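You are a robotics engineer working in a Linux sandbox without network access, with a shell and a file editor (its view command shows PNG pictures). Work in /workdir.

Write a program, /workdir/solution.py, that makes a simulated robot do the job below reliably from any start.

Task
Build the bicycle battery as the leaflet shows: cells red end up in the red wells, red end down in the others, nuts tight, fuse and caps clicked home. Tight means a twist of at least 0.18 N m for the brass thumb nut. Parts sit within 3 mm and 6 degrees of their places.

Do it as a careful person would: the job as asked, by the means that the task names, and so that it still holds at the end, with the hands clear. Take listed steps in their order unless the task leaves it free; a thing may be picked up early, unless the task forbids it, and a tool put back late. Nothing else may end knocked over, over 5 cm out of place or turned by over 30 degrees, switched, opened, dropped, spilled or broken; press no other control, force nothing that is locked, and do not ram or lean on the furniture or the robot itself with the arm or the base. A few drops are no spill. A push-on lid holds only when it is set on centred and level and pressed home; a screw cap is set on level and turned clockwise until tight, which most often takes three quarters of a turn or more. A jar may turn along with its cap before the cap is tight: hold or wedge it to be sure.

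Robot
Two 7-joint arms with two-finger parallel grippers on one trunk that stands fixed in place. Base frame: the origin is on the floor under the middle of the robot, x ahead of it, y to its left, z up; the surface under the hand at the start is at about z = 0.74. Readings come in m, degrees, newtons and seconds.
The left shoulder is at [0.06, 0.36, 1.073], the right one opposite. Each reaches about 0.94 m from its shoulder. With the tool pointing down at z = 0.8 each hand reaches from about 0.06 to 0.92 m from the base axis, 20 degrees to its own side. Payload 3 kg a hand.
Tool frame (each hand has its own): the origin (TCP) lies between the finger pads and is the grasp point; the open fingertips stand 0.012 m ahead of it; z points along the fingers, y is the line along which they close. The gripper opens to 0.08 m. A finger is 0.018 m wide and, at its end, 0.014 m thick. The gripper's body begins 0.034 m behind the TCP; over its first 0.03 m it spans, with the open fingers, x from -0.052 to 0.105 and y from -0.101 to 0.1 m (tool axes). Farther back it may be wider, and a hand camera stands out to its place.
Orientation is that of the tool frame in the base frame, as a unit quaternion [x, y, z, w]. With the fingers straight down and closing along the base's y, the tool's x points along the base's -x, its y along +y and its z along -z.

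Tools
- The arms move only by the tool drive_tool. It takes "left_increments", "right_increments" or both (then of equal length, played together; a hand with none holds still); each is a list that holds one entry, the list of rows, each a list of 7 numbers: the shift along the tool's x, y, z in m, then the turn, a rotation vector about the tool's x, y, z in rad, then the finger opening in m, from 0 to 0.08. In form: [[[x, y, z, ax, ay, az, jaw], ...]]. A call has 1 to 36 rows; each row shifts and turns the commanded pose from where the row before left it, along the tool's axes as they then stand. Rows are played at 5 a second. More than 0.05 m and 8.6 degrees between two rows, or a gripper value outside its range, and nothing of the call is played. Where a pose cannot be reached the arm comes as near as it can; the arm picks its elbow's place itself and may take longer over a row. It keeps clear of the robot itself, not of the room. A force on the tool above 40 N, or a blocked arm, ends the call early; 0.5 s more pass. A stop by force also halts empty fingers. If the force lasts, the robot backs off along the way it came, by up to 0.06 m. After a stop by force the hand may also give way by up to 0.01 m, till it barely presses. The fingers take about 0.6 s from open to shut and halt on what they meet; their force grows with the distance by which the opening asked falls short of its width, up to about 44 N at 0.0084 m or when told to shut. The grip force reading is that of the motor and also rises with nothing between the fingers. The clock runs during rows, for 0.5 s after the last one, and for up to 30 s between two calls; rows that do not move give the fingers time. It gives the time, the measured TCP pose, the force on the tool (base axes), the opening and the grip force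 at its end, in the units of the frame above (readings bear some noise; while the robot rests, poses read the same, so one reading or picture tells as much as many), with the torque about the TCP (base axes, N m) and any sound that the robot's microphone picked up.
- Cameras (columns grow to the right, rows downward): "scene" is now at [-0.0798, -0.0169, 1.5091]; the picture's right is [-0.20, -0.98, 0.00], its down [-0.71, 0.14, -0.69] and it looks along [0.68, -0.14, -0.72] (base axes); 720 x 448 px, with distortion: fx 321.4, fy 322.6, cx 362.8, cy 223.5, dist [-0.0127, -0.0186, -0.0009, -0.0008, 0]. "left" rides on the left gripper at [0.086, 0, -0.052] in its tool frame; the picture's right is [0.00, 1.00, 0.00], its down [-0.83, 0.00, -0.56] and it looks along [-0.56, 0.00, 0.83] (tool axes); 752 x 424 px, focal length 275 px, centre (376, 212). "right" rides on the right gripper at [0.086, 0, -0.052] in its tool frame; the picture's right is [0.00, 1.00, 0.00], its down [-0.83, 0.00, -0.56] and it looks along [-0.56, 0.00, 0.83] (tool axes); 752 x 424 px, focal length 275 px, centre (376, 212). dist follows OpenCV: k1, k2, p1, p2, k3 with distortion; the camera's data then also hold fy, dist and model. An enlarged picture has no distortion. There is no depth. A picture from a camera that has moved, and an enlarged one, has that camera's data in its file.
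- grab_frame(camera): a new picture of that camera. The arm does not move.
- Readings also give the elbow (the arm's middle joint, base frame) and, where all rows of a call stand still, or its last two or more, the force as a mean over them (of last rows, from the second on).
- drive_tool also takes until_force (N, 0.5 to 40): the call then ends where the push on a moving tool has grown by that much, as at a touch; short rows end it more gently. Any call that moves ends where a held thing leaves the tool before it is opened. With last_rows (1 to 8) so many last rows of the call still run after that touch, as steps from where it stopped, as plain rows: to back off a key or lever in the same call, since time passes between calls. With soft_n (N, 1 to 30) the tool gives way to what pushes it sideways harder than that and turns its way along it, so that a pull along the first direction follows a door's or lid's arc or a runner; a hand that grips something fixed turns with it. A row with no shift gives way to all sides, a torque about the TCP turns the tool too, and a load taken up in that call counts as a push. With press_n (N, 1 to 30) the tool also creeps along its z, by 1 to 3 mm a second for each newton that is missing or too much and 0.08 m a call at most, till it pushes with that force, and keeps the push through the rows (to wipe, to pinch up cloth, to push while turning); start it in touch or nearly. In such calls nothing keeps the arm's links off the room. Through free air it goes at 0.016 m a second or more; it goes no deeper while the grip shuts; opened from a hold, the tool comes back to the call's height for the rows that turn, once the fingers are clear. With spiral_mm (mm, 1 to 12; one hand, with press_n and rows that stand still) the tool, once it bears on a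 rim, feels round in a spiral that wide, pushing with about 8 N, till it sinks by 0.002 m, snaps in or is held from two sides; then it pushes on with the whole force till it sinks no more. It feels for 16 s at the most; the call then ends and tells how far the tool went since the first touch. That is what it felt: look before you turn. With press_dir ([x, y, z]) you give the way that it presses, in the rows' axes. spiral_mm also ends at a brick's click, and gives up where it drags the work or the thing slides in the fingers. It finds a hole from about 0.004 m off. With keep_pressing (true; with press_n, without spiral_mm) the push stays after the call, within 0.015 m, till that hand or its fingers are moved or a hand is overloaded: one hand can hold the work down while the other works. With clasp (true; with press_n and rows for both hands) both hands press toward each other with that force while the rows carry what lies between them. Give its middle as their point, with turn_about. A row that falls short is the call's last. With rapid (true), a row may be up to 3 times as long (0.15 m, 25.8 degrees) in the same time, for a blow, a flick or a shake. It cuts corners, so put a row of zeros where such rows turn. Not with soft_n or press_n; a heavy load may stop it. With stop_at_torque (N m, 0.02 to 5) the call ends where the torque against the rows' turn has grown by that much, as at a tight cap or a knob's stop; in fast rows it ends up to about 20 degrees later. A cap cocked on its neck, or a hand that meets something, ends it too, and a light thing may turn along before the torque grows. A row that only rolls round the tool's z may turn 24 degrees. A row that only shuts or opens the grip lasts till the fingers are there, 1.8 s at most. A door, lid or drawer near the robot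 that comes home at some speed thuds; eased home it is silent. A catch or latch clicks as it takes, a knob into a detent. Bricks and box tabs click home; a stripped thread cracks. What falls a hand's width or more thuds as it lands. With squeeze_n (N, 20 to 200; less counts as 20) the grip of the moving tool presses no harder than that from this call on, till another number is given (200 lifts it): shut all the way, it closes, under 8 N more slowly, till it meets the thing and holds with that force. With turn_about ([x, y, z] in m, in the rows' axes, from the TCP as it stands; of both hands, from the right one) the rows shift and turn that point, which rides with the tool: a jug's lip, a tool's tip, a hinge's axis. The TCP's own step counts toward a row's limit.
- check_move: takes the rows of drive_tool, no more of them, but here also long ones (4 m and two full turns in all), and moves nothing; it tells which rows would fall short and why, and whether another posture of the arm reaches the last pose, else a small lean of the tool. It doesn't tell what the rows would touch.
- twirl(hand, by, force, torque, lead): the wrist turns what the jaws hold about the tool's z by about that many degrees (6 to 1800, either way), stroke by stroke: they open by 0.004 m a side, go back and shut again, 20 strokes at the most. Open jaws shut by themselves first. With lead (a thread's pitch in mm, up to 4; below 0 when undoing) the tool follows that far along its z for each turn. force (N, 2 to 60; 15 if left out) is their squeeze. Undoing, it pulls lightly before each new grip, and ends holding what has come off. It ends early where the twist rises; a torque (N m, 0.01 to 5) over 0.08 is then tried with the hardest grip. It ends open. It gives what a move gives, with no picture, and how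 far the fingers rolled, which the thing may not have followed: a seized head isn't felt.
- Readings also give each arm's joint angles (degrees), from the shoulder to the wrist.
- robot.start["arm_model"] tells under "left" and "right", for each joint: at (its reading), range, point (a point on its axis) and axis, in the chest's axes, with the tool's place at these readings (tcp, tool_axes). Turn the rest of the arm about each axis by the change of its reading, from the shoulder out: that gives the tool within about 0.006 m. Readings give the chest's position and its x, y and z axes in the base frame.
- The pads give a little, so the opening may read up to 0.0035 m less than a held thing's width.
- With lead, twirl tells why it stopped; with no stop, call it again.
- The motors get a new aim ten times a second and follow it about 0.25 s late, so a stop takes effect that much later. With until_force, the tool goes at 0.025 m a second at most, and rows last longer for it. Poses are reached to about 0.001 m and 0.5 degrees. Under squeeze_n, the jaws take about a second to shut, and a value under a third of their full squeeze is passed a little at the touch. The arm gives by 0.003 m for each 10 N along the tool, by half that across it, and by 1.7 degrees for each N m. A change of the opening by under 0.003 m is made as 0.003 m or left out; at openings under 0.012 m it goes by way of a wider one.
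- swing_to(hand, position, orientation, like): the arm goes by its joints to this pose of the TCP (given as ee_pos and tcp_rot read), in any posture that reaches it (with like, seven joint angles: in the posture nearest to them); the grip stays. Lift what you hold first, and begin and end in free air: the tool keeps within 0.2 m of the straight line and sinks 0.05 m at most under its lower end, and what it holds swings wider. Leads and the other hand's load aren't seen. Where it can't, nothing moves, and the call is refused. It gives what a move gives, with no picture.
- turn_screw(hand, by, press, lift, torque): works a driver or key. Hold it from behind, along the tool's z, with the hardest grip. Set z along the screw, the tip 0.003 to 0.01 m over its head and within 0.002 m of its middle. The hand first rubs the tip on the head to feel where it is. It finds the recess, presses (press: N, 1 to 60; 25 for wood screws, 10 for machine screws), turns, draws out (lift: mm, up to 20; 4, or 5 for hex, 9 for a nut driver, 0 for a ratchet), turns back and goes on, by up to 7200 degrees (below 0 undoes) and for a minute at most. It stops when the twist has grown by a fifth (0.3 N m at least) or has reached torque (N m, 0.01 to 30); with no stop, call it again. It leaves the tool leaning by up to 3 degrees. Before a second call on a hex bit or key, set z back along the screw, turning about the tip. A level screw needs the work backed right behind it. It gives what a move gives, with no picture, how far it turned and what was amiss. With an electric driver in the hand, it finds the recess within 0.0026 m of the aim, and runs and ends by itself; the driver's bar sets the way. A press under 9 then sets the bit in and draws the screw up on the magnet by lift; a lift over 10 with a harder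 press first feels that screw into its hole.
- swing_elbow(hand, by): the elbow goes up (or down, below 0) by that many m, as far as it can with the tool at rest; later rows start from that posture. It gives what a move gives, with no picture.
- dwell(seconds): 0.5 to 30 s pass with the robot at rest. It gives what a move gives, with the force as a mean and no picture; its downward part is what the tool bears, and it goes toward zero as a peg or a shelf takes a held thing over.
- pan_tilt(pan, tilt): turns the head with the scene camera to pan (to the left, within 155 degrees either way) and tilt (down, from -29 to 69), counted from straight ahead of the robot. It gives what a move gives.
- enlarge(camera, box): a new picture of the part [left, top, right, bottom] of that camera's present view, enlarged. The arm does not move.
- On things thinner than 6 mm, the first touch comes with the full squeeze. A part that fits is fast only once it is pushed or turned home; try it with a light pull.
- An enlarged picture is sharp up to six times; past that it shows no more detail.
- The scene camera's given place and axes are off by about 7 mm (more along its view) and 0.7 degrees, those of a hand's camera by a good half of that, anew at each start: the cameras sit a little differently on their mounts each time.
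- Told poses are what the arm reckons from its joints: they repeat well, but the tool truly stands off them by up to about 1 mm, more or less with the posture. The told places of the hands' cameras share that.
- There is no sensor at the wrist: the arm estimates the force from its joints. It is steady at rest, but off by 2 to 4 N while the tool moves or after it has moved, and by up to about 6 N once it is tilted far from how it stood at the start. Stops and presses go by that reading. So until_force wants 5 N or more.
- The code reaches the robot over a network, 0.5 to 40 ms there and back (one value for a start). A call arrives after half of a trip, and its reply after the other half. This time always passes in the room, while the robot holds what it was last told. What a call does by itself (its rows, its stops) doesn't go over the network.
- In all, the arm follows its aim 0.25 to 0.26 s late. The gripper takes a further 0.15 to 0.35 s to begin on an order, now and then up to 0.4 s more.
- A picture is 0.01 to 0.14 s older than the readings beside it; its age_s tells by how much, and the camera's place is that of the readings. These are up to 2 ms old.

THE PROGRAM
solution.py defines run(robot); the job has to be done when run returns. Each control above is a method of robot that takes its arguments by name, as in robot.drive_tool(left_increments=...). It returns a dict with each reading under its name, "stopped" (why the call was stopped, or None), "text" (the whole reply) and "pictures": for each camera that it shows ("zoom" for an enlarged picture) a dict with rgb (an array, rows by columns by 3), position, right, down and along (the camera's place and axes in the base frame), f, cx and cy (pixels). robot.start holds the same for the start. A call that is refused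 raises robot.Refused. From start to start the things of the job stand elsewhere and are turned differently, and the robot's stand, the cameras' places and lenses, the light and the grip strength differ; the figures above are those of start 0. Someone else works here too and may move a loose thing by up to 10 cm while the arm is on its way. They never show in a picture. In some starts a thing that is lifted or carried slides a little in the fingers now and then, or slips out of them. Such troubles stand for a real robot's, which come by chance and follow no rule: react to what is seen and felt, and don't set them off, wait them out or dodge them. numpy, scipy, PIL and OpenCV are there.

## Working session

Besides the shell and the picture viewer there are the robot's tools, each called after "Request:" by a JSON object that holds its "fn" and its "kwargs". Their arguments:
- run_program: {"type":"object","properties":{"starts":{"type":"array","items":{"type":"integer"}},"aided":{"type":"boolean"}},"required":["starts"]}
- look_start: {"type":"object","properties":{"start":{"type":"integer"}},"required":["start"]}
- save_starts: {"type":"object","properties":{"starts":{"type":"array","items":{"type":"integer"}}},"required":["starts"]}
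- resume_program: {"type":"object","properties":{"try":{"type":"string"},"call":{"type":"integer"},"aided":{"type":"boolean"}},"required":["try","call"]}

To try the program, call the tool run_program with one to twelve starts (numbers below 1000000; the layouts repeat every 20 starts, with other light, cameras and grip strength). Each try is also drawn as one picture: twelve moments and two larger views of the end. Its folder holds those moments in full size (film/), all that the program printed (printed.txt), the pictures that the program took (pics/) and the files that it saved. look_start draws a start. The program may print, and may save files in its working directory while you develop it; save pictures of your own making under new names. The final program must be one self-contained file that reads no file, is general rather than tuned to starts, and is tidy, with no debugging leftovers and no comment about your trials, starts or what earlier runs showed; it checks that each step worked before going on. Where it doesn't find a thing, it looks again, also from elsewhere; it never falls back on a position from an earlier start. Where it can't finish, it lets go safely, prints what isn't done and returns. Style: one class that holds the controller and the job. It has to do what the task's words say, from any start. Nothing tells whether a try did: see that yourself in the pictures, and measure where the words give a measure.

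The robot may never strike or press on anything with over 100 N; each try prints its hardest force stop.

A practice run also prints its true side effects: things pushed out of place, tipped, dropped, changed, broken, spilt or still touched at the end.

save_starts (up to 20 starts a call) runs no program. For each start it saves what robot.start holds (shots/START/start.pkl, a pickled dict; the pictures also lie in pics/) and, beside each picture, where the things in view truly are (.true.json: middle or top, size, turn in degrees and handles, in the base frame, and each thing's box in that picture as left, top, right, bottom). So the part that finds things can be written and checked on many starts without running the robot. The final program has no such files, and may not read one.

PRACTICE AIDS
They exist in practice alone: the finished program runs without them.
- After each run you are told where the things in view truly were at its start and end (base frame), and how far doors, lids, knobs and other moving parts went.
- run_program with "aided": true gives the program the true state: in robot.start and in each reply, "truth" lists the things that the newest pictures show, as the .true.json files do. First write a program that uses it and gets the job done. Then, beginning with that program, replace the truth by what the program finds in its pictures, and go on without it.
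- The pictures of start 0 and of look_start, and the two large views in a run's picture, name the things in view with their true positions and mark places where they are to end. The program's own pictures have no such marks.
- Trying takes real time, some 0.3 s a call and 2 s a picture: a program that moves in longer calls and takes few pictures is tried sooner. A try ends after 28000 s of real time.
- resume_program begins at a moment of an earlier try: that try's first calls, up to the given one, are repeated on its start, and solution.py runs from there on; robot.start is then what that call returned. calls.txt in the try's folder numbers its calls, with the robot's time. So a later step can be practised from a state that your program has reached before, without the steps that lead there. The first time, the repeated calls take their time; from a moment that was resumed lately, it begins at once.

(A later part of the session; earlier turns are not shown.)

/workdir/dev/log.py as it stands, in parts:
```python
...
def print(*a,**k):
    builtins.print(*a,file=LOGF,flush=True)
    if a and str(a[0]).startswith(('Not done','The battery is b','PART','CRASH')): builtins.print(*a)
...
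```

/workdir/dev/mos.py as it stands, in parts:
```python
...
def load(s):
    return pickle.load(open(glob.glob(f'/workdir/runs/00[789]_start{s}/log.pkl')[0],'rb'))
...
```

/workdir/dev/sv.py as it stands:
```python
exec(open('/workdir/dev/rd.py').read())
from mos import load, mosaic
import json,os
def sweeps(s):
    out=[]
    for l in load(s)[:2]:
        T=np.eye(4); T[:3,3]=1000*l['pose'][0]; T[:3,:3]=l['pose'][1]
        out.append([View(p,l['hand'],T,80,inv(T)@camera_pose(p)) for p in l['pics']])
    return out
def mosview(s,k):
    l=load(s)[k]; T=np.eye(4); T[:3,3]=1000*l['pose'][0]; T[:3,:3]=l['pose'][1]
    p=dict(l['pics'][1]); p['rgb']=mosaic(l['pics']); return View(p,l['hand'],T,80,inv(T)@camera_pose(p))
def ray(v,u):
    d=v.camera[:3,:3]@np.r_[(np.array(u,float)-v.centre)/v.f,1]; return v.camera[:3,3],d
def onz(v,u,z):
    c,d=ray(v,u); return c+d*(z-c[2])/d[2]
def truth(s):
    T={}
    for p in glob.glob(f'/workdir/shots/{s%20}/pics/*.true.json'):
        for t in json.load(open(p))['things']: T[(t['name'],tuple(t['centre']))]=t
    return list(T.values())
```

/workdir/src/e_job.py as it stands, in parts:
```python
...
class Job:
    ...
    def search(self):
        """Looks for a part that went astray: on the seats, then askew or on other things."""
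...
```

```bash
cd /workdir; awk '/GRASP fuse/{f=1} f' runs/028_start114/log.txt | grep -v "measure_load\|locate_battery\|stops so far" | cut -c1-215 | head -42;  awk '/INSERT fuse/{f=1} f' runs/028_start120/log.txt | grep -v "locate_battery\|stops so far" | cut -c1-215 | head -40
```

```text
[553s c356] GRASP fuse right at [ 541.83 -194.9   763.2 ] tilt 1 slant 1 grip [ 0.  0. 20.] q [  6.  28.  10. 133. -12.  19. -70.]
      play c357 grasp right ok=True {'squeeze_n': 40} z=770.0 err=[0.  0.  0.1] rot=[0. 0. 0.] F=[0.1, -0.7, 0.5] T=[-0.02, -0.01, 0.08] jaw=4.4/23N None
      fit#254 grasp v139 s=0.22 n=27 d=[ 0.57 -0.23 -0.  ] r=[0.   0.02 0.16]
      fit#255 grasp v139 s=0.07 n=29 d=[2.28 1.38 0.03] r=[0.02 0.   1.05]
      fit#256 grasp v139 s=0.12 n=43 d=[-0.42 -0.4  -0.01] r=[ 0.03 -0.01  1.47]
[557s c359] INSERT fuse [0. 0.] cost 0.7 lift 0.1 slant 0 held [-0.05 -0.   -0.4 ]
      play c364 lower right ok=True {'until_force': 10} z=857.8 err=[-0.25 -0.1  -0.11] rot=[-0.    0.27  0.22] F=[0.9, -1.4, -0.4] T=[-0.01, 0.01, 0.23] jaw=4.4/23N None
      play c370 push_in right ok=False {'until_force': 18} z=853.9 err=[-0.59  0.99 22.59] rot=[-0.18 -0.65 -0.17] F=[0.6, -1.4, -0.5] T=[-0.14, 0.01, 0.2] jaw=4.4/23N stopped in row 7 (right hand): the force on the
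      play c375 push_in right ok=False {'until_force': 18} z=853.8 err=[ 0.51 -0.31 22.49] rot=[-0.1   0.28  0.28] F=[0.8, -1.3, 0.0] T=[-0.11, -0.03, 0.17] jaw=4.4/23N stopped in row 6 (right hand): the force on th
      play c381 push_in right ok=False {'until_force': 18} z=853.9 err=[-0.39 -0.11 22.59] rot=[-0.16  0.16 -0.18] F=[-1.4, -1.7, 1.0] T=[-0.15, -0.02, 0.08] jaw=4.4/23N stopped in row 7 (right hand): the force on t
      fit#305 height_over_seat v146 s=0.63 n=86 d=[-0.37 -0.27  2.71] r=[0.22 0.09 0.18]
      fit#306 height_over_seat v146 s=0.63 n=86 d=[-0.47 -0.26 -0.48] r=[0.21 0.11 0.16]
      fit#307 height_over_seat v146 s=0.57 n=110 d=[-1.77 -0.4   1.34] r=[1.27 2.62 0.15]
      fit#308 height_over_seat v146 s=0.57 n=108 d=[-1.16 -0.38  2.95] r=[1.11 2.13 0.33]
      fit#309 height_over_seat v146 s=0.87 n=82 d=[-1.31 -0.42  1.3 ] r=[1.37 4.19 0.16]
      fit#310 height_over_seat v146 s=0.88 n=82 d=[ 0.58 -0.48  1.24] r=[1.41 0.41 0.11]
      play c388 press right ok=False {'until_force': 24} z=864.4 err=[ 0.61  0.43 28.  ] rot=[ 0.08 -0.24 -0.12] F=[-1.2, -1.7, 3.4] T=[0.19, -0.23, -0.01] jaw=0.0/18N stopped in row 26 (right hand): the force on th
      fit#313 height_over_seat v148 s=0.38 n=86 d=[-0.97  0.25  1.37] r=[0.03 0.25 0.06]
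      fit#314 height_over_seat v148 s=0.34 n=103 d=[-0.93  0.01  1.4 ] r=[-0.01  0.22 -0.01]
      fit#315 height_over_seat v148 s=0.23 n=109 d=[-0.45 -0.57  0.19] r=[2.14 0.39 6.64]
      fit#316 height_over_seat v148 s=0.31 n=111 d=[ 1.55 -0.35  0.74] r=[1.47 4.55 6.39]
      fit#317 height_over_seat v148 s=0.96 n=89 d=[ 1.53  2.3  -2.02] r=[-1.02  8.97  2.71]
      fit#318 height_over_seat v148 s=0.96 n=90 d=[ 0.63  2.26 -1.9 ] r=[-1.28 -2.59  2.31]
      play c393 press right ok=False {'until_force': 30} z=864.2 err=[ 0.47  0.76 27.8 ] rot=[-0.    0.   -0.25] F=[-0.4, -1.1, 3.9] T=[-0.06, 0.11, 0.07] jaw=0.0/18N stopped in row 26 (right hand): the force on the
      fit#321 height_over_seat v150 s=0.37 n=87 d=[-0.87  0.25  0.83] r=[0.02 0.2  0.03]
      fit#322 height_over_seat v150 s=0.33 n=101 d=[-0.73 -0.06  1.25] r=[ 0.05  0.15 -0.06]
      fit#323 height_over_seat v150 s=0.23 n=100 d=[-1.02 -0.43 -0.68] r=[2.69 0.58 4.8 ]
      fit#324 height_over_seat v150 s=0.33 n=107 d=[ 2.11  0.57 -0.01] r=[-0.22  5.    5.86]
      fit#325 height_over_seat v150 s=0.93 n=89 d=[ 1.37  1.59 -1.95] r=[-0.72  9.01  2.08]
      fit#326 height_over_seat v150 s=0.94 n=90 d=[ 0.45  1.57 -1.88] r=[-0.87 -2.61  1.77]
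      play c398 press right ok=False {'until_force': 35} z=864.5 err=[ 1.42  2.54 28.1 ] rot=[ 0.48 -0.33 -0.31] F=[-1.1, -1.0, 5.4] T=[-0.12, 0.04, 0.15] jaw=0.0/18N stopped in row 26 (right hand): the force on the
      fit#329 height_over_seat v152 s=0.21 n=86 d=[0.16 0.06 1.06] r=[ 0.05 -0.05 -0.02]
      fit#330 height_over_seat v152 s=0.36 n=108 d=[1.04 0.02 1.52] r=[-0.   -0.14  0.07]
      fit#331 height_over_seat v152 s=0.23 n=106 d=[-0.11 -0.8  -0.02] r=[ 1.92 -1.24  3.56]
      fit#332 height_over_seat v152 s=0.36 n=107 d=[ 1.51  0.44 -0.02] r=[1.52 4.18 6.56]
      fit#333 height_over_seat v152 s=0.94 n=88 d=[ 0.46  1.99 -2.21] r=[-0.95  9.03  2.38]
      fit#334 height_over_seat v152 s=0.94 n=88 d=[-0.44  2.01 -2.19] r=[-1.07 -2.55  2.03]
      play c403 press right ok=False {'until_force': 38} z=864.6 err=[ 0.86  1.84 28.2 ] rot=[ 0.57 -0.09 -0.36] F=[-1.5, -0.9, 3.4] T=[-0.11, -0.17, 0.05] jaw=0.0/0N stopped in row 26 (right hand): the force on the
      fit#337 height_over_seat v154 s=0.35 n=86 d=[-0.67  0.11  1.66] r=[-0.03  0.23  0.13]
      fit#338 height_over_seat v154 s=0.33 n=109 d=[-0.79 -0.    1.95] r=[0.02 0.02 0.08]
      fit#339 height_over_seat v154 s=0.26 n=109 d=[-0.16 -0.81  0.29] r=[3.3  0.29 5.59]
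      fit#340 height_over_seat v154 s=0.24 n=108 d=[-0.29  0.65  0.25] r=[-0.81 -1.1   4.38]
[630s c373] INSERT fuse [0. 0.] cost 5.4 lift 3.7 slant 44 held [-10.62   0.11   7.61]
      fit#348 measure_load v140 s=0.92 n=152 d=[ 0.05 -0.02 -0.01] r=[ 0.01 -0.02 -0.  ]
      play c377 lower left ok=True {'until_force': 10} z=854.9 err=[-0.47 -0.52 -1.09] rot=[-0.14  0.02 -0.29] F=[-2.7, -0.6, -1.5] T=[0.15, -0.24, 0.1] jaw=18.4/29N None
      play c383 push_in left ok=False {'until_force': 18} z=850.2 err=[ 0.4  -0.64 20.81] rot=[ 0.1  -0.23  0.09] F=[-2.2, -0.2, -0.1] T=[0.05, -0.03, -0.06] jaw=18.4/28N stopped in row 9 (left hand): the force on t
      fit#353 measure_load v143 s=0.94 n=108 d=[-0.02  0.02  0.18] r=[ 0.02 -0.02 -0.  ]
      fit#354 height_over_seat v144 s=0.29 n=76 d=[ 0.08 -0.09  0.64] r=[-0.    0.02 -0.02]
      fit#355 height_over_seat v144 s=0.26 n=92 d=[ 0.15  0.04 -0.27] r=[-0.08  0.15 -0.11]
      fit#356 height_over_seat v144 s=0.80 n=108 d=[0.96 2.03 1.02] r=[ 1.7  -0.21  7.71]
      fit#357 height_over_seat v144 s=0.32 n=100 d=[0.1  1.65 0.19] r=[-4.72  5.38 -1.76]
      fit#358 height_over_seat v144 s=0.30 n=103 d=[-1.25  0.4   0.36] r=[ 0.46 -3.07  0.84]
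      fit#359 height_over_seat v144 s=0.34 n=94 d=[ 0.92  0.43 -0.75] r=[-3.78 -1.79 -0.78]
[654s c389]    swing left [38.3, 37.3, 8.3, 88.9, -65.3, 27.5, 81.3] -> [64.6, 38.9, -24.4, 92.4, -35.4, 16.3, 66.6]
[662s c392]    swing right [28.8, -60.1, -39.1, 133.4, -33.8, 98.4, 31.0] -> [-36.8, -40.3, 0.4, 136.3, 0.1, 84.0, -6.9]
      play c395 press right ok=False {'until_force': 24} z=864.7 err=[ 4.01 -3.23 28.3 ] rot=[-0.53 -0.51  0.39] F=[2.5, 0.9, 0.9] T=[-0.16, 0.29, 0.01] jaw=0.0/22N stopped in row 25 (right hand): the force on the t
      fit#362 height_over_seat v146 s=0.33 n=93 d=[-0.08 -0.46  0.77] r=[-0.09 -0.05  0.04]
      fit#363 height_over_seat v146 s=0.22 n=108 d=[-0.04 -0.07  0.94] r=[-0.07 -0.01  0.  ]
      fit#364 height_over_seat v146 s=0.96 n=100 d=[ 1.54  2.23 -1.01] r=[-6.35  8.1   4.12]
      fit#365 height_over_seat v146 s=0.97 n=100 d=[ 1.3   1.32 -1.01] r=[-6.68 -3.61  3.61]
      fit#366 height_over_seat v146 s=0.23 n=111 d=[ 0.9  -0.63  0.08] r=[-0.66 -0.93  2.48]
      fit#367 height_over_seat v146 s=0.27 n=103 d=[ 0.    0.61 -0.25] r=[-3.08  1.56  0.12]
      play c400 press right ok=False {'until_force': 30} z=864.5 err=[ 1.28 -0.1  28.1 ] rot=[ 0.1  -0.13 -0.31] F=[3.4, 0.2, 3.6] T=[-0.19, 0.3, 0.02] jaw=0.0/22N stopped in row 27 (right hand): the force on the to
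      fit#370 height_over_seat v148 s=0.51 n=93 d=[0.55 1.64 1.13] r=[-0.   -0.36 -0.12]
      fit#371 height_over_seat v148 s=0.28 n=98 d=[0.23 0.46 0.99] r=[ 0.02  0.04 -0.02]
      fit#372 height_over_seat v148 s=0.90 n=101 d=[ 1.36  1.82 -0.33] r=[-3.11 11.75  4.36]
      fit#373 height_over_seat v148 s=0.92 n=104 d=[0.85 1.07 0.07] r=[-3.25  0.69  4.89]
      fit#374 height_over_seat v148 s=0.28 n=108 d=[-0.    0.16  0.54] r=[-2.5   0.82  0.88]
      fit#375 height_over_seat v148 s=0.27 n=111 d=[0.02 0.19 0.51] r=[ 0.42 -0.1   0.2 ]
      play c405 press right ok=False {'until_force': 35} z=864.1 err=[ 4.16 -1.57 27.7 ] rot=[-0.14 -1.02  0.22] F=[2.2, -1.7, 4.5] T=[-0.12, 0.23, -0.01] jaw=0.0/22N stopped in row 29 (right hand): the force on the
      fit#378 height_over_seat v150 s=0.44 n=86 d=[0.34 0.29 1.69] r=[-0.02 -0.07  0.09]
      fit#379 height_over_seat v150 s=0.49 n=120 d=[0.35 0.12 2.98] r=[-0.16 -0.51  0.13]
      fit#380 height_over_seat v150 s=0.61 n=107 d=[ 0.76 -0.63  0.54] r=[-3.99  5.59 -8.03]
      fit#381 height_over_seat v150 s=0.97 n=106 d=[ 0.8  -0.1   0.47] r=[-2.72  6.83  2.69]
      fit#382 height_over_seat v150 s=0.43 n=123 d=[0.2  1.62 1.23] r=[-4.38 -0.15  1.78]
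      fit#383 height_over_seat v150 s=0.35 n=109 d=[1.16 0.59 0.68] r=[-0.49  0.88  0.43]
      play c410 press right ok=False {'until_force': 38} z=863.7 err=[ 5.77 -1.26 27.3 ] rot=[ 0.24 -0.84  0.03] F=[0.0, -2.1, 5.0] T=[-0.04, 0.23, 0.0] jaw=2.7/0N stopped in row 32 (right hand): the force on the to
      fit#386 height_over_seat v152 s=0.78 n=100 d=[0.23 1.25 4.27] r=[-0.15 -0.68  0.13]
      fit#387 height_over_seat v152 s=0.80 n=100 d=[0.14 1.26 1.09] r=[-0.13 -0.69  0.13]
fuse: it doesn't go down
[708s c415]    swing left [30.9, -62.0, -40.1, 133.6, -35.2, 99.1, 32.5] -> [-37.0, -40.5, 0.4, 136.8, 0.4, 83.3, -7.0]
[718s c432] identify 9s missing {} base (array([ 637.93, -196.34]), -105.0)
```

```bash
cd /workdir; python3 dev/lg.py 028_start114 v139 v143 v146 v148 v154 v147; cp v/a.png v/b.png; python3 dev/lg.py 028_start120 v140 v142 v143 v144 v146 v152
```

```text
(no output)
```

View /workdir/v/b.png

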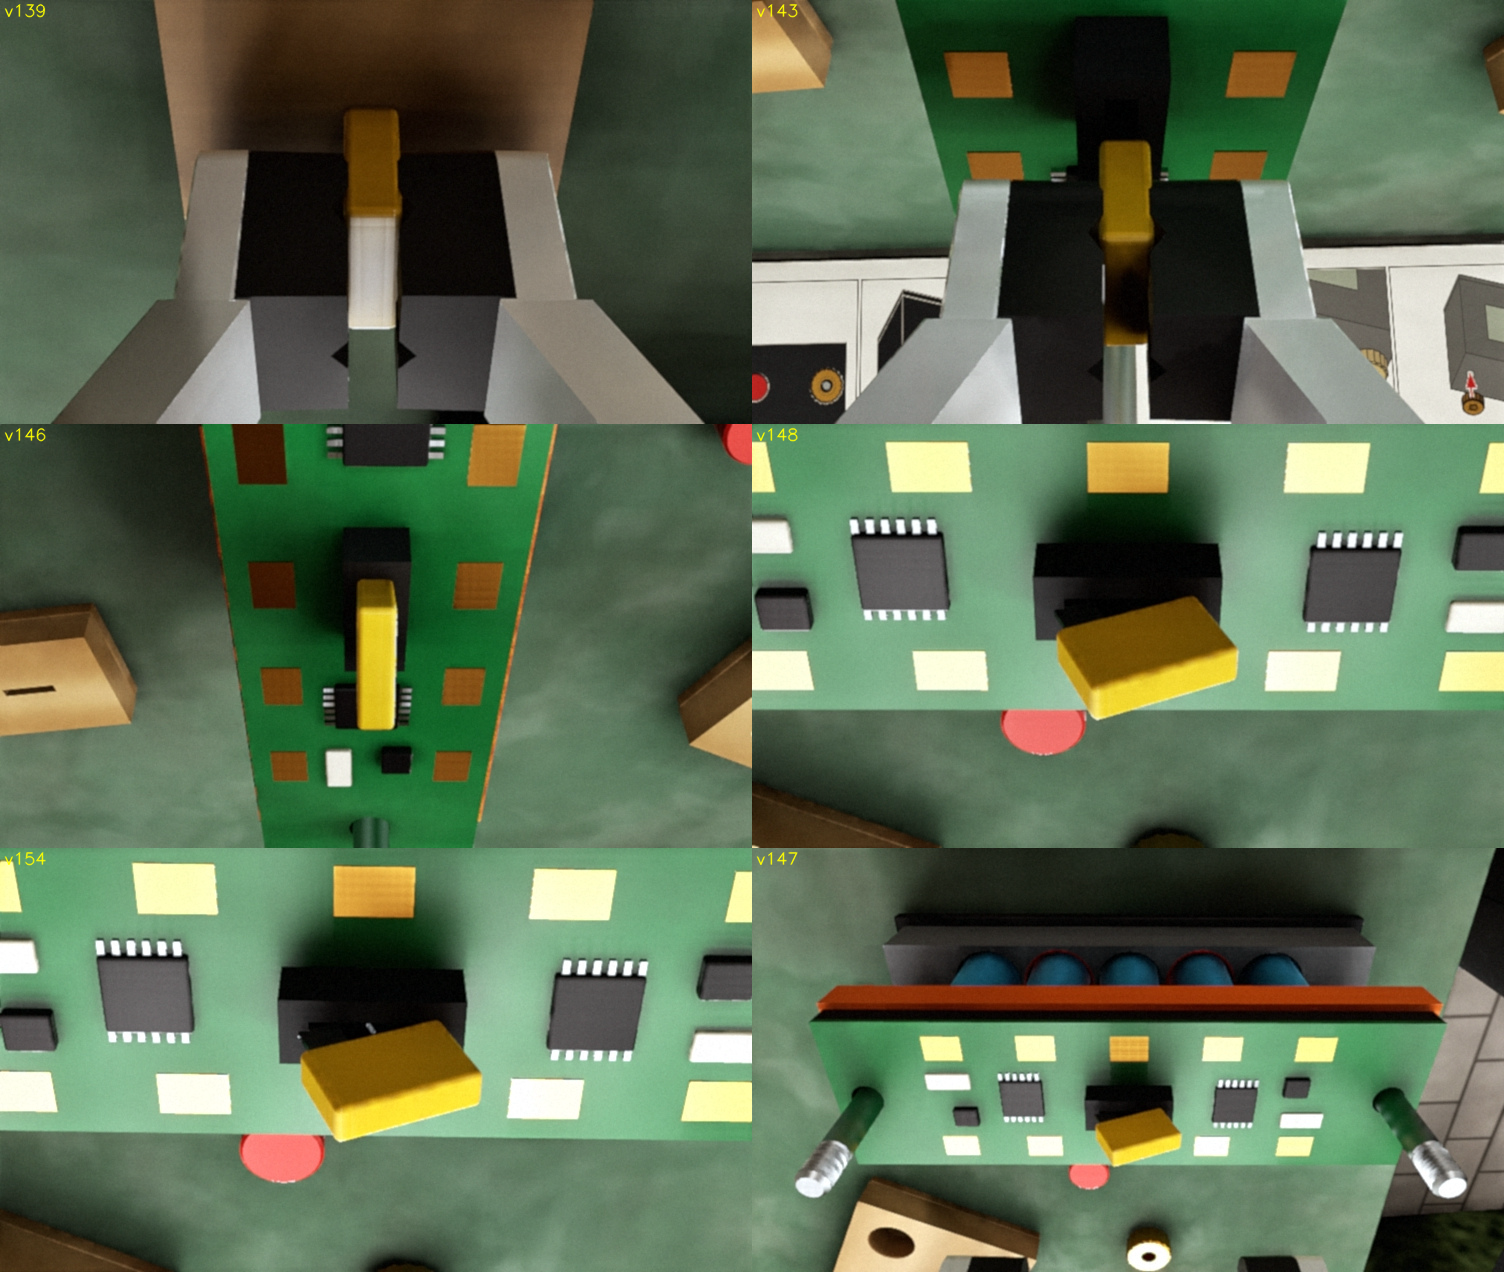

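View /workdir/v/a.png

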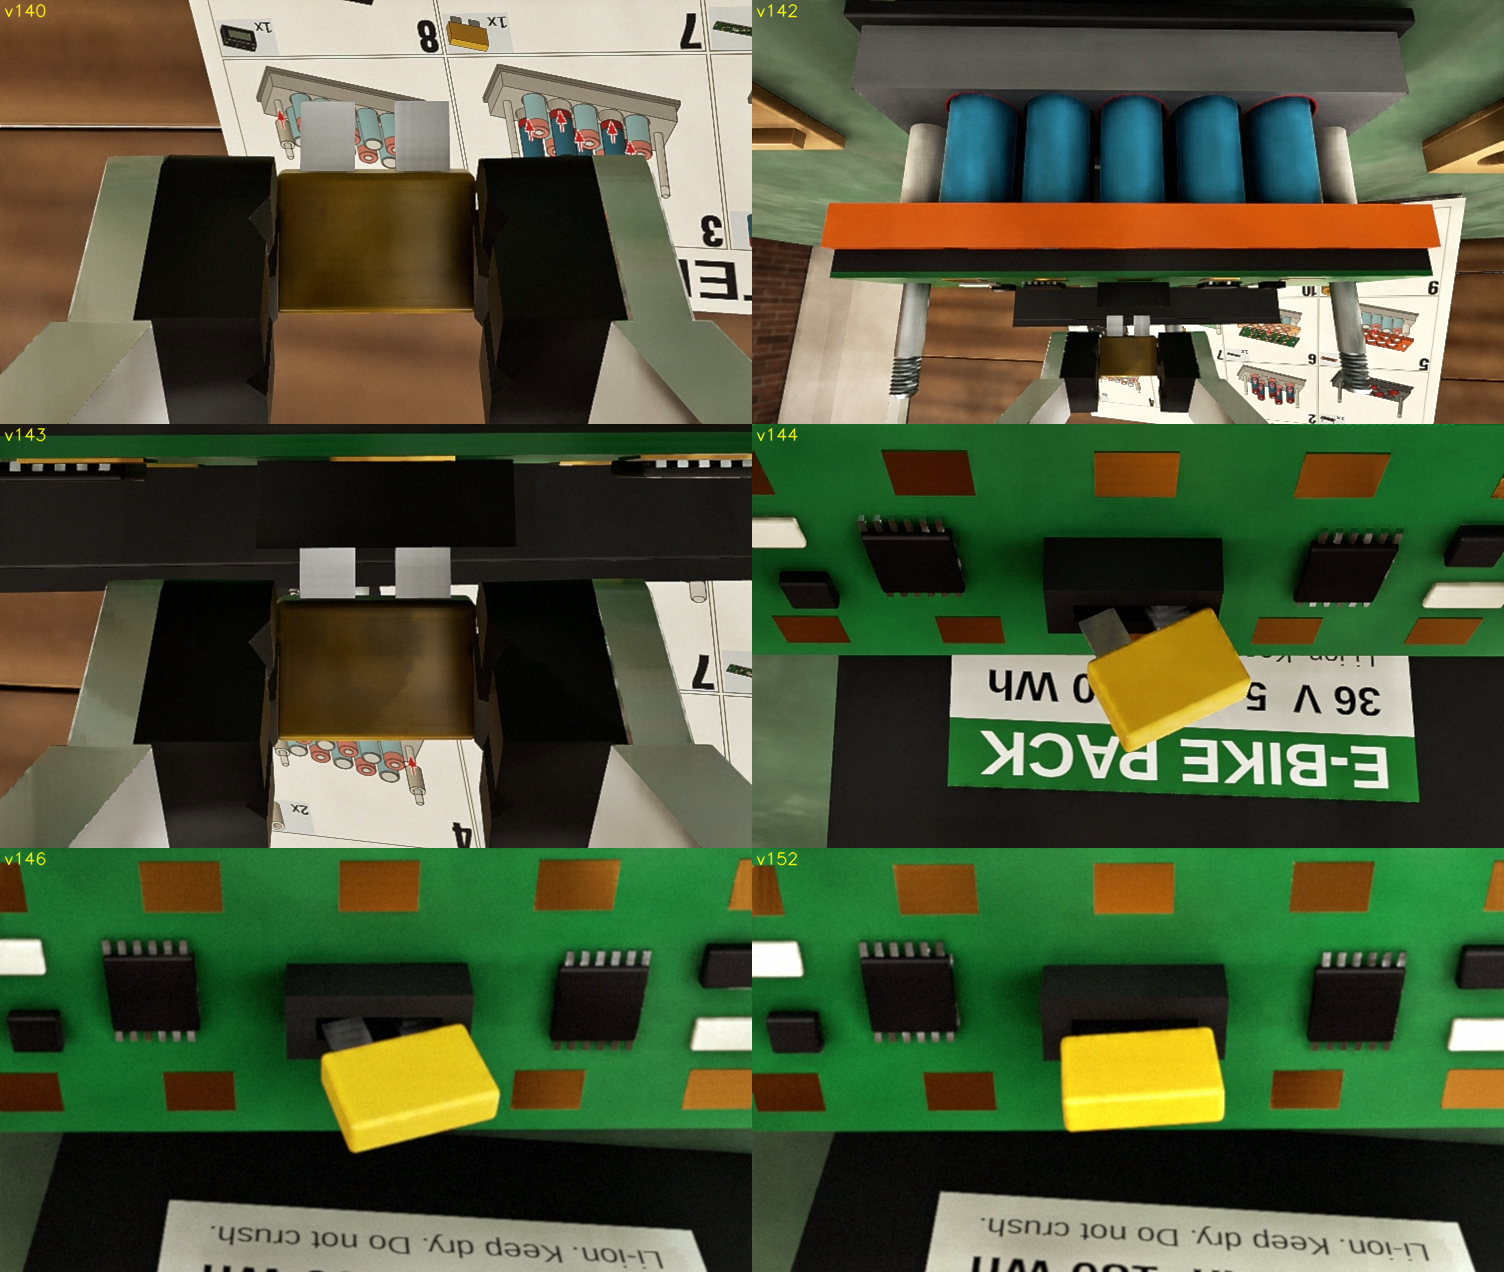

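```bash
cd /workdir; grep -n "stopped in row" runs/028_start120/log.txt | head -1 | cut -c1-400; grep -h "SET DOWN fuse\|identify\|DONE board" runs/028_start120/log.txt runs/028_start114/log.txt | cut -c1-80 | head -12; python3 - <<'E'
import pickle
for r in ('120','114','118','113','121'):
    L=pickle.load(open(f'/workdir/runs/028_start{r}/log.pkl','rb')); print(r,[(c,t) for c,t,_ in L['states']][14:26])
E
awk '/DONE fuse/{f=1} f' runs/028_start114/log.txt | grep -v "stops so far" | awk '/INSERT nut/{g=1} g' | cut -c1-235 | grep -v "screw_down\|twist" | head -60
```

```text
490:      play c383 push_in left ok=False {'until_force': 18} z=850.2 err=[ 0.4  -0.64 20.81] rot=[ 0.1  -0.23  0.09] F=[-2.2, -0.2, -0.1] T=[0.05, -0.03, -0.06] jaw=18.4/28N stopped in row 9 (left hand): the force on the tool changed by as much as was asked; the c
[10s c20] identify 16s missing {} base (array([ 636.38, -201.46]), -105.2)
[63s c43] identify 17s missing {} base (array([ 637.72, -196.95]), -105.0)
[543s c330] DONE board 14 base [ 638.22 -196.77] -105.0
[560s c350] identify 8s missing {} base (array([ 637.67, -197.29]), -104.9)
[587s c358] SET DOWN fuse
[718s c432] identify 9s missing {} base (array([ 637.93, -196.34]), -105.0)
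[808s c490] identify 7s missing {} base (array([ 637.63, -195.69]), -105.1)
[11s c20] identify 16s missing {'cap': 1} base (array([434.62, -93.09]), 177.5)
[66s c43] identify 18s missing {'cap': 1} base (array([433.84, -86.16]), 177.4)
[521s c332] DONE board 14 base [435.68 -87.91] 177.9
[534s c350] identify 7s missing {} base (array([435.69, -87.95]), 177.7)
[638s c423] identify 7s missing {'fuse': 1} base (array([433.53, -86.55]), 177.7
120 [(288, 'done spacer'), (309, 'done holder'), (330, 'done board'), (350, 'identify'), (363, 'set down'), (432, 'identify'), (446, 'done fuse'), (467, 'done cover'), (490, 'identify'), (576, 'done nut'), (665, 'done nut'), (684, 'done cap')]
114 [(283, 'done spacer'), (311, 'done holder'), (332, 'done board'), (350, 'identify'), (423, 'identify'), (440, 'identify'), (485, 'identify'), (527, 'identify'), (571, 'identify'), (595, 'done fuse'), (615, 'identify'), (636, 'done cover')]
118 [(302, 'done spacer'), (320, 'done holder'), (340, 'done board'), (360, 'identify'), (417, 'identify'), (422, 'nudge'), (440, 'identify'), (442, 'nudge'), (460, 'identify'), (464, 'nudge'), (484, 'identify'), (513, 'identify')]
113 [(284, 'done spacer'), (305, 'done holder'), (333, 'identify'), (354, 'done board'), (372, 'identify'), (387, 'set down'), (428, 'done fuse'), (457, 'identify'), (474, 'identify'), (491, 'identify'), (510, 'identify'), (532, 'identify')]
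121 [(289, 'done spacer'), (311, 'done holder'), (332, 'done board'), (350, 'identify'), (364, 'set down'), (386, 'identify'), (399, 'set down'), (441, 'done fuse'), (463, 'done cover'), (539, 'done nut'), (625, 'done nut')]
[979s c644] INSERT nut [-74.   0.] cost 1.1 lift 0.0 slant 0 held [0.35 0.24 0.3 ]
      fit#755 measure_load v293 s=0.80 n=161 d=[-0.04 -0.04 -0.06] r=[-0.04  0.03 -0.  ]
      fit#756 locate_battery v294 s=0.70 n=209 d=[-0.97 -0.87 -0.24] r=[ 0.02 -0.02  0.47]
      fit#757 locate_battery v294 s=0.72 n=80 d=[-0.24 -0.17  0.  ] r=[-0.   -0.    0.44]
      play c648 lower right ok=True {'until_force': 10} z=879.5 err=[ 0.02 -0.49 -0.36] rot=[ 0.03  0.   -0.25] F=[0.4, -3.6, 0.0] T=[-0.23, 0.12, 0.0] jaw=22.8/23N None
      fit#758 locate_battery v295 s=0.64 n=200 d=[ 0.05  3.25 -0.3 ] r=[ 0.01 -0.02 -2.24]
      fit#759 locate_battery v295 s=0.74 n=54 d=[-0.14 -0.39  0.  ] r=[ 0.   -0.    0.24]
      play c651 push_in right ok=False {'until_force': 6} z=877.7 err=[ 0.3   0.32 11.34] rot=[-0.09 -0.02  0.14] F=[0.6, -1.9, -0.1] T=[-0.06, -0.01, 0.07] jaw=22.8/23N stopped in row 2 (right hand): the force on the tool changed by a
      play c655 push_in right ok=False {'until_force': 6} z=877.7 err=[-0.4  -0.38 11.34] rot=[ 0.11  0.14 -0.22] F=[0.4, -2.0, 0.4] T=[-0.06, 0.07, 0.09] jaw=22.8/23N stopped in row 2 (right hand): the force on the tool changed by as 
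      play c658 push_in right ok=False {'until_force': 6} z=877.6 err=[-0.1  -0.28 11.24] rot=[0.11 0.14 0.25] F=[0.3, -1.3, 0.6] T=[0.03, 0.08, 0.13] jaw=22.8/23N stopped in row 3 (right hand): the force on the tool changed by as much
nut: it didn't go in
[1000s c661]    swing right [-10.4, 7.7, 41.5, 131.0, -7.4, 43.6, -169.9] -> [27.6, 5.7, 3.3, 131.1, -0.3, 43.2, -175.1]
[1009s c670] identify 3s missing {} base (array([435.49, -80.77]), 174.0)
      lea75(795,-97) cap97(457,5) nut96(429,67) cap72(333,-362)
[1009s c670] INSERT nut [-74.   0.] cost 1.1 lift 0.0 slant 0 held [0.29 0.25 0.36]
      fit#760 measure_load v303 s=0.38 n=161 d=[ 0.08  0.29 -0.21] r=[ 0.04 -0.1   0.  ]
      fit#761 measure_load v303 s=0.90 n=158 d=[-0.51 -0.26 -1.62] r=[ 1.06 -0.11 -0.  ]
      fit#762 locate_battery v304 s=0.67 n=211 d=[ 0.28 -2.81 -0.25] r=[ 0.01 -0.03  0.69]
      fit#763 locate_battery v304 s=0.85 n=80 d=[-0.11 -0.32 -0.03] r=[-0.   -0.01  0.05]
      play c675 lower right ok=True {'until_force': 10} z=882.1 err=[ 0.17 -0.26  0.62] rot=[ 0.15 -0.11  0.14] F=[0.9, -1.0, 1.1] T=[-0.25, 0.15, 0.19] jaw=22.8/23N None
      fit#764 locate_battery v305 s=0.81 n=188 d=[-0.15  0.24 -0.29] r=[ 0.02 -0.02 -0.07]
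      fit#765 locate_battery v305 s=0.89 n=53 d=[-0.09 -0.36  0.  ] r=[ 0.  -0.   0.1]
      play c680 push_in right ok=False {'until_force': 6} z=877.7 err=[ 0.11 -0.14  3.73] rot=[ 0.22  0.14 -0.24] F=[-0.1, -0.6, 0.6] T=[-0.28, -0.01, 0.07] jaw=22.8/23N stopped in row 4 (right hand): the force on the tool changed by a
      fit#766 locate_battery v306 s=0.59 n=234 d=[-0.97 -0.9  -0.37] r=[ 0.   -0.02 -0.39]
      fit#767 locate_battery v306 s=0.52 n=100 d=[-0.02  0.29 -0.  ] r=[0.   0.   0.61]
      fit#768 height_over_seat v307 s=0.41 n=158 d=[0.45 0.2  0.93] r=[ 0.19 -0.21  0.  ]
      fit#769 height_over_seat v307 s=0.78 n=166 d=[ 0.64 -0.06 -0.63] r=[ 0.53 -0.63  0.  ]
      play c688 regrip right ok=True {'squeeze_n': 40} z=875.0 err=[ 0.2 -0.4  0. ] rot=[0.08 0.14 0.14] F=[0.6, -3.2, 0.1] T=[0.12, -0.08, 0.05] jaw=22.8/23N None
      fit#770 locate_battery v308 s=0.56 n=232 d=[-0.57  0.53 -0.33] r=[ 0.01 -0.01  0.36]
      fit#771 locate_battery v308 s=0.55 n=80 d=[-0.04 -0.52  0.06] r=[-0.01  0.01  0.19]
      fit#772 height_over_seat v309 s=0.34 n=158 d=[ 0.23 -0.65 -0.18] r=[-0.07 -0.18 -0.  ]
      fit#773 height_over_seat v309 s=0.82 n=166 d=[ 0.89  0.49 -0.02] r=[ 0.29 -0.6  -0.  ]
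      play c698 regrip right ok=True {'squeeze_n': 40} z=873.7 err=[0.  0.3 0. ] rot=[ 0. -0.  0.] F=[0.1, -1.0, 0.9] T=[0.06, 0.12, 0.07] jaw=22.8/23N None
      fit#774 locate_battery v310 s=0.56 n=232 d=[-0.69 -0.22 -0.3 ] r=[-0.   -0.01 -0.78]
      fit#775 locate_battery v310 s=0.50 n=102 d=[-0.05  0.59  0.  ] r=[0.01 0.01 0.69]
      fit#776 height_over_seat v311 s=0.39 n=135 d=[ 0.01 -0.26 -1.06] r=[ 0.13 -0.19  0.  ]
      fit#777 height_over_seat v311 s=0.79 n=163 d=[0.41 0.   0.32] r=[ 0.39 -0.8  -0.  ]
      play c708 regrip right ok=True {'squeeze_n': 40} z=873.3 err=[ 0.5 -0.7  0. ] rot=[ 0.11  0.03 -0.  ] F=[1.2, -3.6, 0.8] T=[-0.07, -0.02, 0.16] jaw=22.8/23N None
      fit#778 locate_battery v312 s=0.50 n=234 d=[-0.91  0.46 -0.16] r=[ 0.02 -0.   -0.06]
      fit#779 locate_battery v312 s=0.60 n=80 d=[-0.21 -0.73  0.05] r=[0.   0.01 0.06]
      fit#780 height_over_seat v313 s=0.69 n=163 d=[-0.07  1.72  3.15] r=[ 0.31 -0.5  -0.  ]
      fit#781 height_over_seat v313 s=0.72 n=163 d=[-0.02  1.78 -0.79] r=[ 0.28 -0.5  -0.  ]
      play c718 regrip right ok=True {'squeeze_n': 40} z=870.5 err=[-0.1  0.4 -0.1] rot=[ 0.03 -0.11 -0.  ] F=[0.5, 0.6, 0.6] T=[-0.16, 0.15, 0.0] jaw=22.8/23N None
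      fit#782 locate_battery v314 s=0.48 n=246 d=[-1.82  0.47  0.01] r=[ 0.01 -0.   -0.59]
      fit#783 locate_battery v314 s=0.46 n=105 d=[-0.04  0.25 -0.03] r=[ 0.01 -0.    0.21]
      fit#784 height_over_seat v315 s=0.30 n=158 d=[ 0.21 -0.6   1.36] r=[-0.16 -0.01  0.  ]
      fit#785 height_over_seat v315 s=0.78 n=162 d=[ 0.44 -1.    1.07] r=[ 0.32 -0.54 -0.  ]
      play c728 regrip right ok=True {'squeeze_n': 40} z=872.4 err=[ 0.5 -0.4  0.3] rot=[ 0.2  -0.3   0.11] F=[2.9, -1.8, -0.8] T=[-0.06, 0.01, 0.08] jaw=22.8/23N None
      fit#786 locate_battery v316 s=0.48 n=245 d=[-0.62  0.47 -0.31] r=[-0.   -0.01 -0.11]
      fit#787 locate_battery v316 s=0.58 n=81 d=[-0.11 -0.25  0.06] r=[-0.01  0.01  0.09]
      fit#788 height_over_seat v317 s=0.81 n=159 d=[ 0.84 -0.48  2.22] r=[ 0.35 -0.57 -0.  ]
      fit#789 height_over_seat v317 s=0.81 n=159 d=[ 0.87 -0.46 -0.75] r=[ 0.35 -0.56 -0.  ]
      play c738 regrip right ok=True {'squeeze_n': 40} z=870.4 err=[0.  0.1 0.1] rot=[-0.03  0.11 -0.58] F=[-0.1, -0.9, -0.2] T=[0.02, -0.04, 0.15] jaw=22.8/22N None
      fit#790 height_over_seat v318 s=0.75 n=166 d=[ 0.3  -0.19  2.39] r=[ 0.01 -0.38 -0.  ]
      fit#791 height_over_seat v318 s=0.77 n=166 d=[ 0.28 -0.12 -1.03] r=[-0.03 -0.39 -0.  ]
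nut: it doesn't go down
[1154s c755]    swing right [32.8, -63.7, -40.7, 133.5, -36.4, 100.8, 34.0] -> [-36.8, -40.5, 0.1, 136.9, 0.1, 83.7, -6.6]
[1157s c763] identify 6s missing {'nut': 1} base (array([430.32, -80.94]), 171.2)
      lea71(794,-98) cap96(457,4) nut91(429,66) cap83(332,-364)
[1172s c780] identify 11s missing {'nut': 1} base (array([430.31, -80.94]), 171.2)
```

```bash
cd /workdir; dev/nuts 028_start114 | cut -c1-330 | grep -v "^$"; grep "DONE cover\|DONE fuse" runs/028_start114/log.txt; python3 dev/lg.py 028_start114 756 758 762 764 781 791
```

```text
[975s c641] GRASP nut right at [362.56  98.61 748.74] tilt 0 slant 0 grip [ 0.   0.  13.5] q [ 39.  35.  15. 124. -22.  23.  12.]
[979s c644] INSERT nut [-74.   0.] cost 1.1 lift 0.0 slant 0 held [0.35 0.24 0.3 ]
nut: it didn't go in
[1009s c670] INSERT nut [-74.   0.] cost 1.1 lift 0.0 slant 0 held [0.29 0.25 0.36]
 z876.7 tw0.02 y174.6 | z874.3 tw-0.06 y174.2 | z872.7 tw-0.03 y174.6 | z872.5 tw0.02 y173.8 | z869.7 tw-0.04 y173.7 | z871.4 tw0.03 y173.1 | STOPz869.5 tw0.25 y173.0 |
nut: it doesn't go down
 STOPz870.3 tw0.16 y171.2 | STOPz869.7 tw0.19 y171.2 | STOPz869.0 tw0.25 y170.3 |
[1288s c853] DONE nut 17 base [430.39 -82.11] 170.3
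[1305s c858] GRASP nut right at [429.18  65.73 748.22] tilt 0 slant 0 grip [ 0.   0.  13.5] q [ 63.  36. -12. 121.  18.  25.  -8.]
[1309s c861] INSERT nut [74.  0.] cost 2.2 lift 0.0 slant 1 held [-0.95  0.19  0.27]
nut: it didn't go in
[1344s c891] INSERT nut [74.  0.] cost 2.3 lift 0.0 slant 1 held [-1.    0.25  0.28]
 z877.1 tw-0.02 y170.5 | z874.9 tw0.04 y171.2 | z873.5 tw0.02 y171.3 | z873.2 tw0.01 y170.9 | z871.7 tw-0.01 y170.8 | z871.8 tw-0.04 y170.7 | STOPz870.1 tw0.35 y170.7 |
[1469s c960] DONE nut 18 base [428.95 -82.32] 170.7
[898s c595] DONE fuse 15 base [435.54 -87.03] 177.8
[960s c636] DONE cover 16 base [436.58 -88.21] 177.9
```

View /workdir/v/a.png

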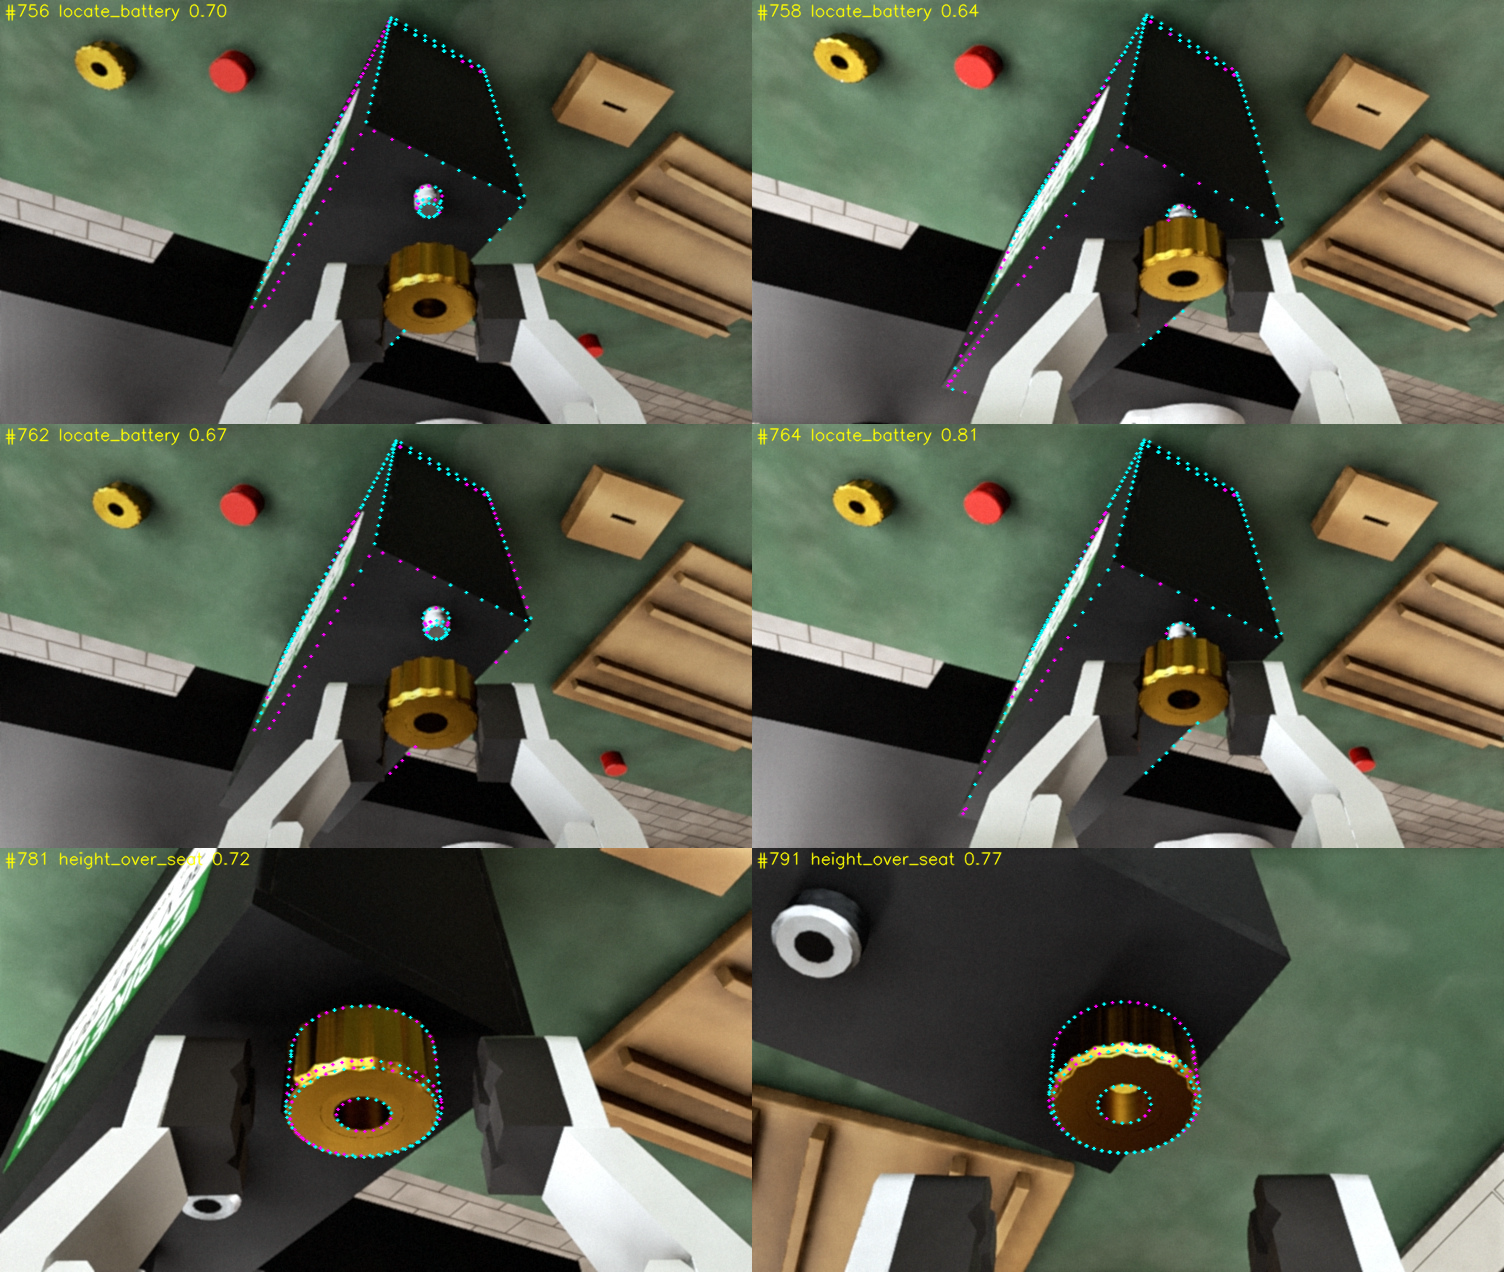

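```bash
cd /workdir; python3 - <<'E'
import re,glob,numpy as np
T={'red cell':779.3,'blue cell':780.1,'spacer':758,'nut':746.05,'cap':746.6}
for f in sorted(glob.glob('runs/02[68]*/log.txt')):
    t=open(f).read(); out={}
    for m in re.finditer(r'GRASP (.*?) (left|right) at \[(.*?)\] tilt (\d+)',t):
        if m[1] in T and int(m[4])<3:
            z=float(m[3].split()[2])-T[m[1]]
            if abs(z)<3.5: out.setdefault((m[2][0],m[1].split()[-1]),[]).append(z)
    cal=re.findall(r'calibrate v\d+ s=([\d.]+) n=(\d+) d=\[(.*?)\]',t)
    sup=[c[0] for c in cal if int(c[1])>1200]
    m=re.search(r'calibrated (.*)',t)[1]; m=re.findall(r'array\(\[(.*?)\]',m)
    print(f[9:17],' '.join(f"{k[0]}{k[1][:3]}{np.mean(v):+.1f}" for k,v in sorted(out.items())),'|',sup,'|',[[round(float(x),1) for x in a.split(',')] for a in m])
E
```

```text
start103 lcel+0.4 lnut+0.5 lspa-0.1 rcap+0.9 rnut+2.6 | ['0.89', '0.89', '0.92', '0.92'] | [[82.0, -4.6, -41.8, -0.5, 0.2, -0.2], [83.6, 1.1, -49.3, -0.4, -0.5, 0.3]]
start104 lcel+0.1 lspa-0.1 rcap+0.2 rnut+1.2 | ['0.88', '0.88', '0.89', '0.89'] | [[88.5, -1.1, -56.1, -0.7, -0.3, 0.0], [85.3, 0.6, -51.7, -0.1, 0.1, 0.2]]
start105 lcel-0.1 lspa-0.4 rcap+0.4 rnut+0.8 | ['0.91', '0.91', '0.90', '0.90'] | [[81.4, -4.8, -49.4, -0.6, 0.1, -0.0], [87.2, 2.3, -51.4, 0.1, -0.5, -0.4]]
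start106 lcel+0.5 lspa-0.1 | ['0.91', '0.90', '0.91', '0.91'] | [[90.2, -0.7, -53.1, -0.4, -0.0, -0.1], [81.8, -3.8, -46.0, -0.3, 0.2, 0.1]]
start107 lcap+0.4 lcel+0.7 lnut+1.2 lspa+0.5 rcel+0.4 rnut+0.7 rspa+0.3 | ['0.88', '0.88', '0.92', '0.92'] | [[87.5, -5.2, -49.5, -0.4, -0.1, 0.1], [81.1, 2.9, -49.1, 0.4, -0.5, 0.1]]
start108 lcel+1.0 lnut+0.8 lspa+0.2 rnut+1.1 rspa+0.5 | ['0.93', '0.93', '0.88', '0.88'] | [[89.0, -2.8, -47.6, -0.2, 0.2, 0.2], [89.0, -1.4, -54.7, -0.4, 0.1, -0.3]]
start109 lcel+0.8 lspa+0.3 rcap-0.4 rnut+0.6 | ['0.90', '0.90', '0.91', '0.91'] | [[84.8, -2.5, -54.8, -0.1, 0.5, -0.3], [83.3, -0.5, -51.5, -0.3, -0.2, -0.1]]
start110 lcel+0.5 lspa-0.1 rcap+0.4 rnut+1.1 rspa+0.2 | ['0.86', '0.86', '0.90', '0.90'] | [[87.5, -1.2, -52.2, -0.3, -0.0, -0.5], [86.9, 0.7, -57.9, -0.5, 0.1, -0.3]]
start111 lcel+0.6 lspa+0.0 rcap+0.3 rcel+0.8 rnut+1.1 rspa+0.8 | ['0.91', '0.91', '0.92', '0.92'] | [[90.4, 0.1, -54.1, -0.2, 0.0, 0.5], [83.6, 1.3, -48.9, -0.2, -0.3, 0.1]]
start112 lcel+0.7 lspa+0.3 rcap+0.2 rnut+0.8 | ['0.90', '0.90', '0.95', '0.95'] | [[87.7, 1.1, -53.6, -0.3, -0.3, 0.0], [87.3, 3.1, -58.4, -0.5, -0.2, 0.2]]
start113 lcel+0.8 lspa+0.5 | ['0.86', '0.86', '0.90', '0.90'] | [[80.2, -2.6, -48.6, -0.3, -0.0, -0.3], [86.8, -3.1, -55.4, -0.3, 0.2, -0.6]]
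start114 lcap+0.1 lcel+0.5 lspa-0.2 rnut+2.4 | ['0.87', '0.87', '0.92', '0.92'] | [[80.1, 1.5, -44.0, -0.0, 0.1, 0.3], [86.9, -1.7, -57.3, -0.2, 0.4, -0.3]]
start115 lcel+0.7 lspa+0.2 rcap-0.2 rnut+1.0 | ['0.91', '0.91', '0.84', '0.84'] | [[82.2, -2.5, -49.9, -0.3, 0.1, -0.2], [88.8, 0.3, -59.1, -0.4, -0.2, -0.4]]
start116 lcel+0.6 lspa+0.2 rcap-0.2 rnut+0.7 | ['0.90', '0.90', '0.91', '0.91'] | [[93.1, 2.1, -55.0, -0.0, -0.1, -0.3], [87.7, -4.3, -53.4, -0.3, -0.0, -0.0]]
start117 lcel-0.6 lspa-0.4 rcap-0.2 rcel+0.5 rnut+1.0 rspa-0.4 | ['0.90', '0.90', '0.89', '0.89'] | [[82.9, 0.3, -53.5, -0.3, 0.3, 0.3], [87.1, 1.2, -51.3, -0.2, 0.2, -0.0]]
start118 lcel+1.0 rcel+0.6 rspa-0.7 | ['0.88', '0.88', '0.88', '0.88'] | [[83.7, 4.0, -51.6, 0.1, 0.2, 0.1], [89.0, -0.6, -56.1, -0.7, -0.2, -0.0]]
start119 lcel+0.6 lspa+0.1 rcap-0.1 rnut+1.1 | ['0.92', '0.92', '0.89', '0.89'] | [[82.3, 0.2, -54.3, 0.2, 0.3, 0.3], [88.7, 3.3, -52.8, -0.0, -0.5, 0.1]]
start120 lcel+0.5 rcap-0.6 rcel+0.5 rnut+0.6 rspa-0.2 | ['0.86', '0.86', '0.90', '0.90'] | [[84.2, -2.3, -52.0, 0.0, 0.4, -0.3], [86.5, -1.7, -52.8, -0.7, -0.2, -0.0]]
start121 lcap-0.1 lcel+0.5 lspa+0.2 rnut+1.2 rspa+0.6 | ['0.92', '0.92', '0.93', '0.93'] | [[85.8, 1.9, -45.4, -0.5, 0.1, -0.1], [89.0, 0.5, -52.6, -0.4, 0.4, 0.3]]
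start122 lcap+0.5 lspa+0.4 rcap+0.2 rcel+0.5 rnut+0.9 rspa-0.3 | ['0.89', '0.89', '0.93', '0.93'] | [[87.1, 0.7, -55.1, -0.7, -0.2, -0.3], [91.2, 3.3, -48.7, 0.0, 0.2, -0.0]]
```

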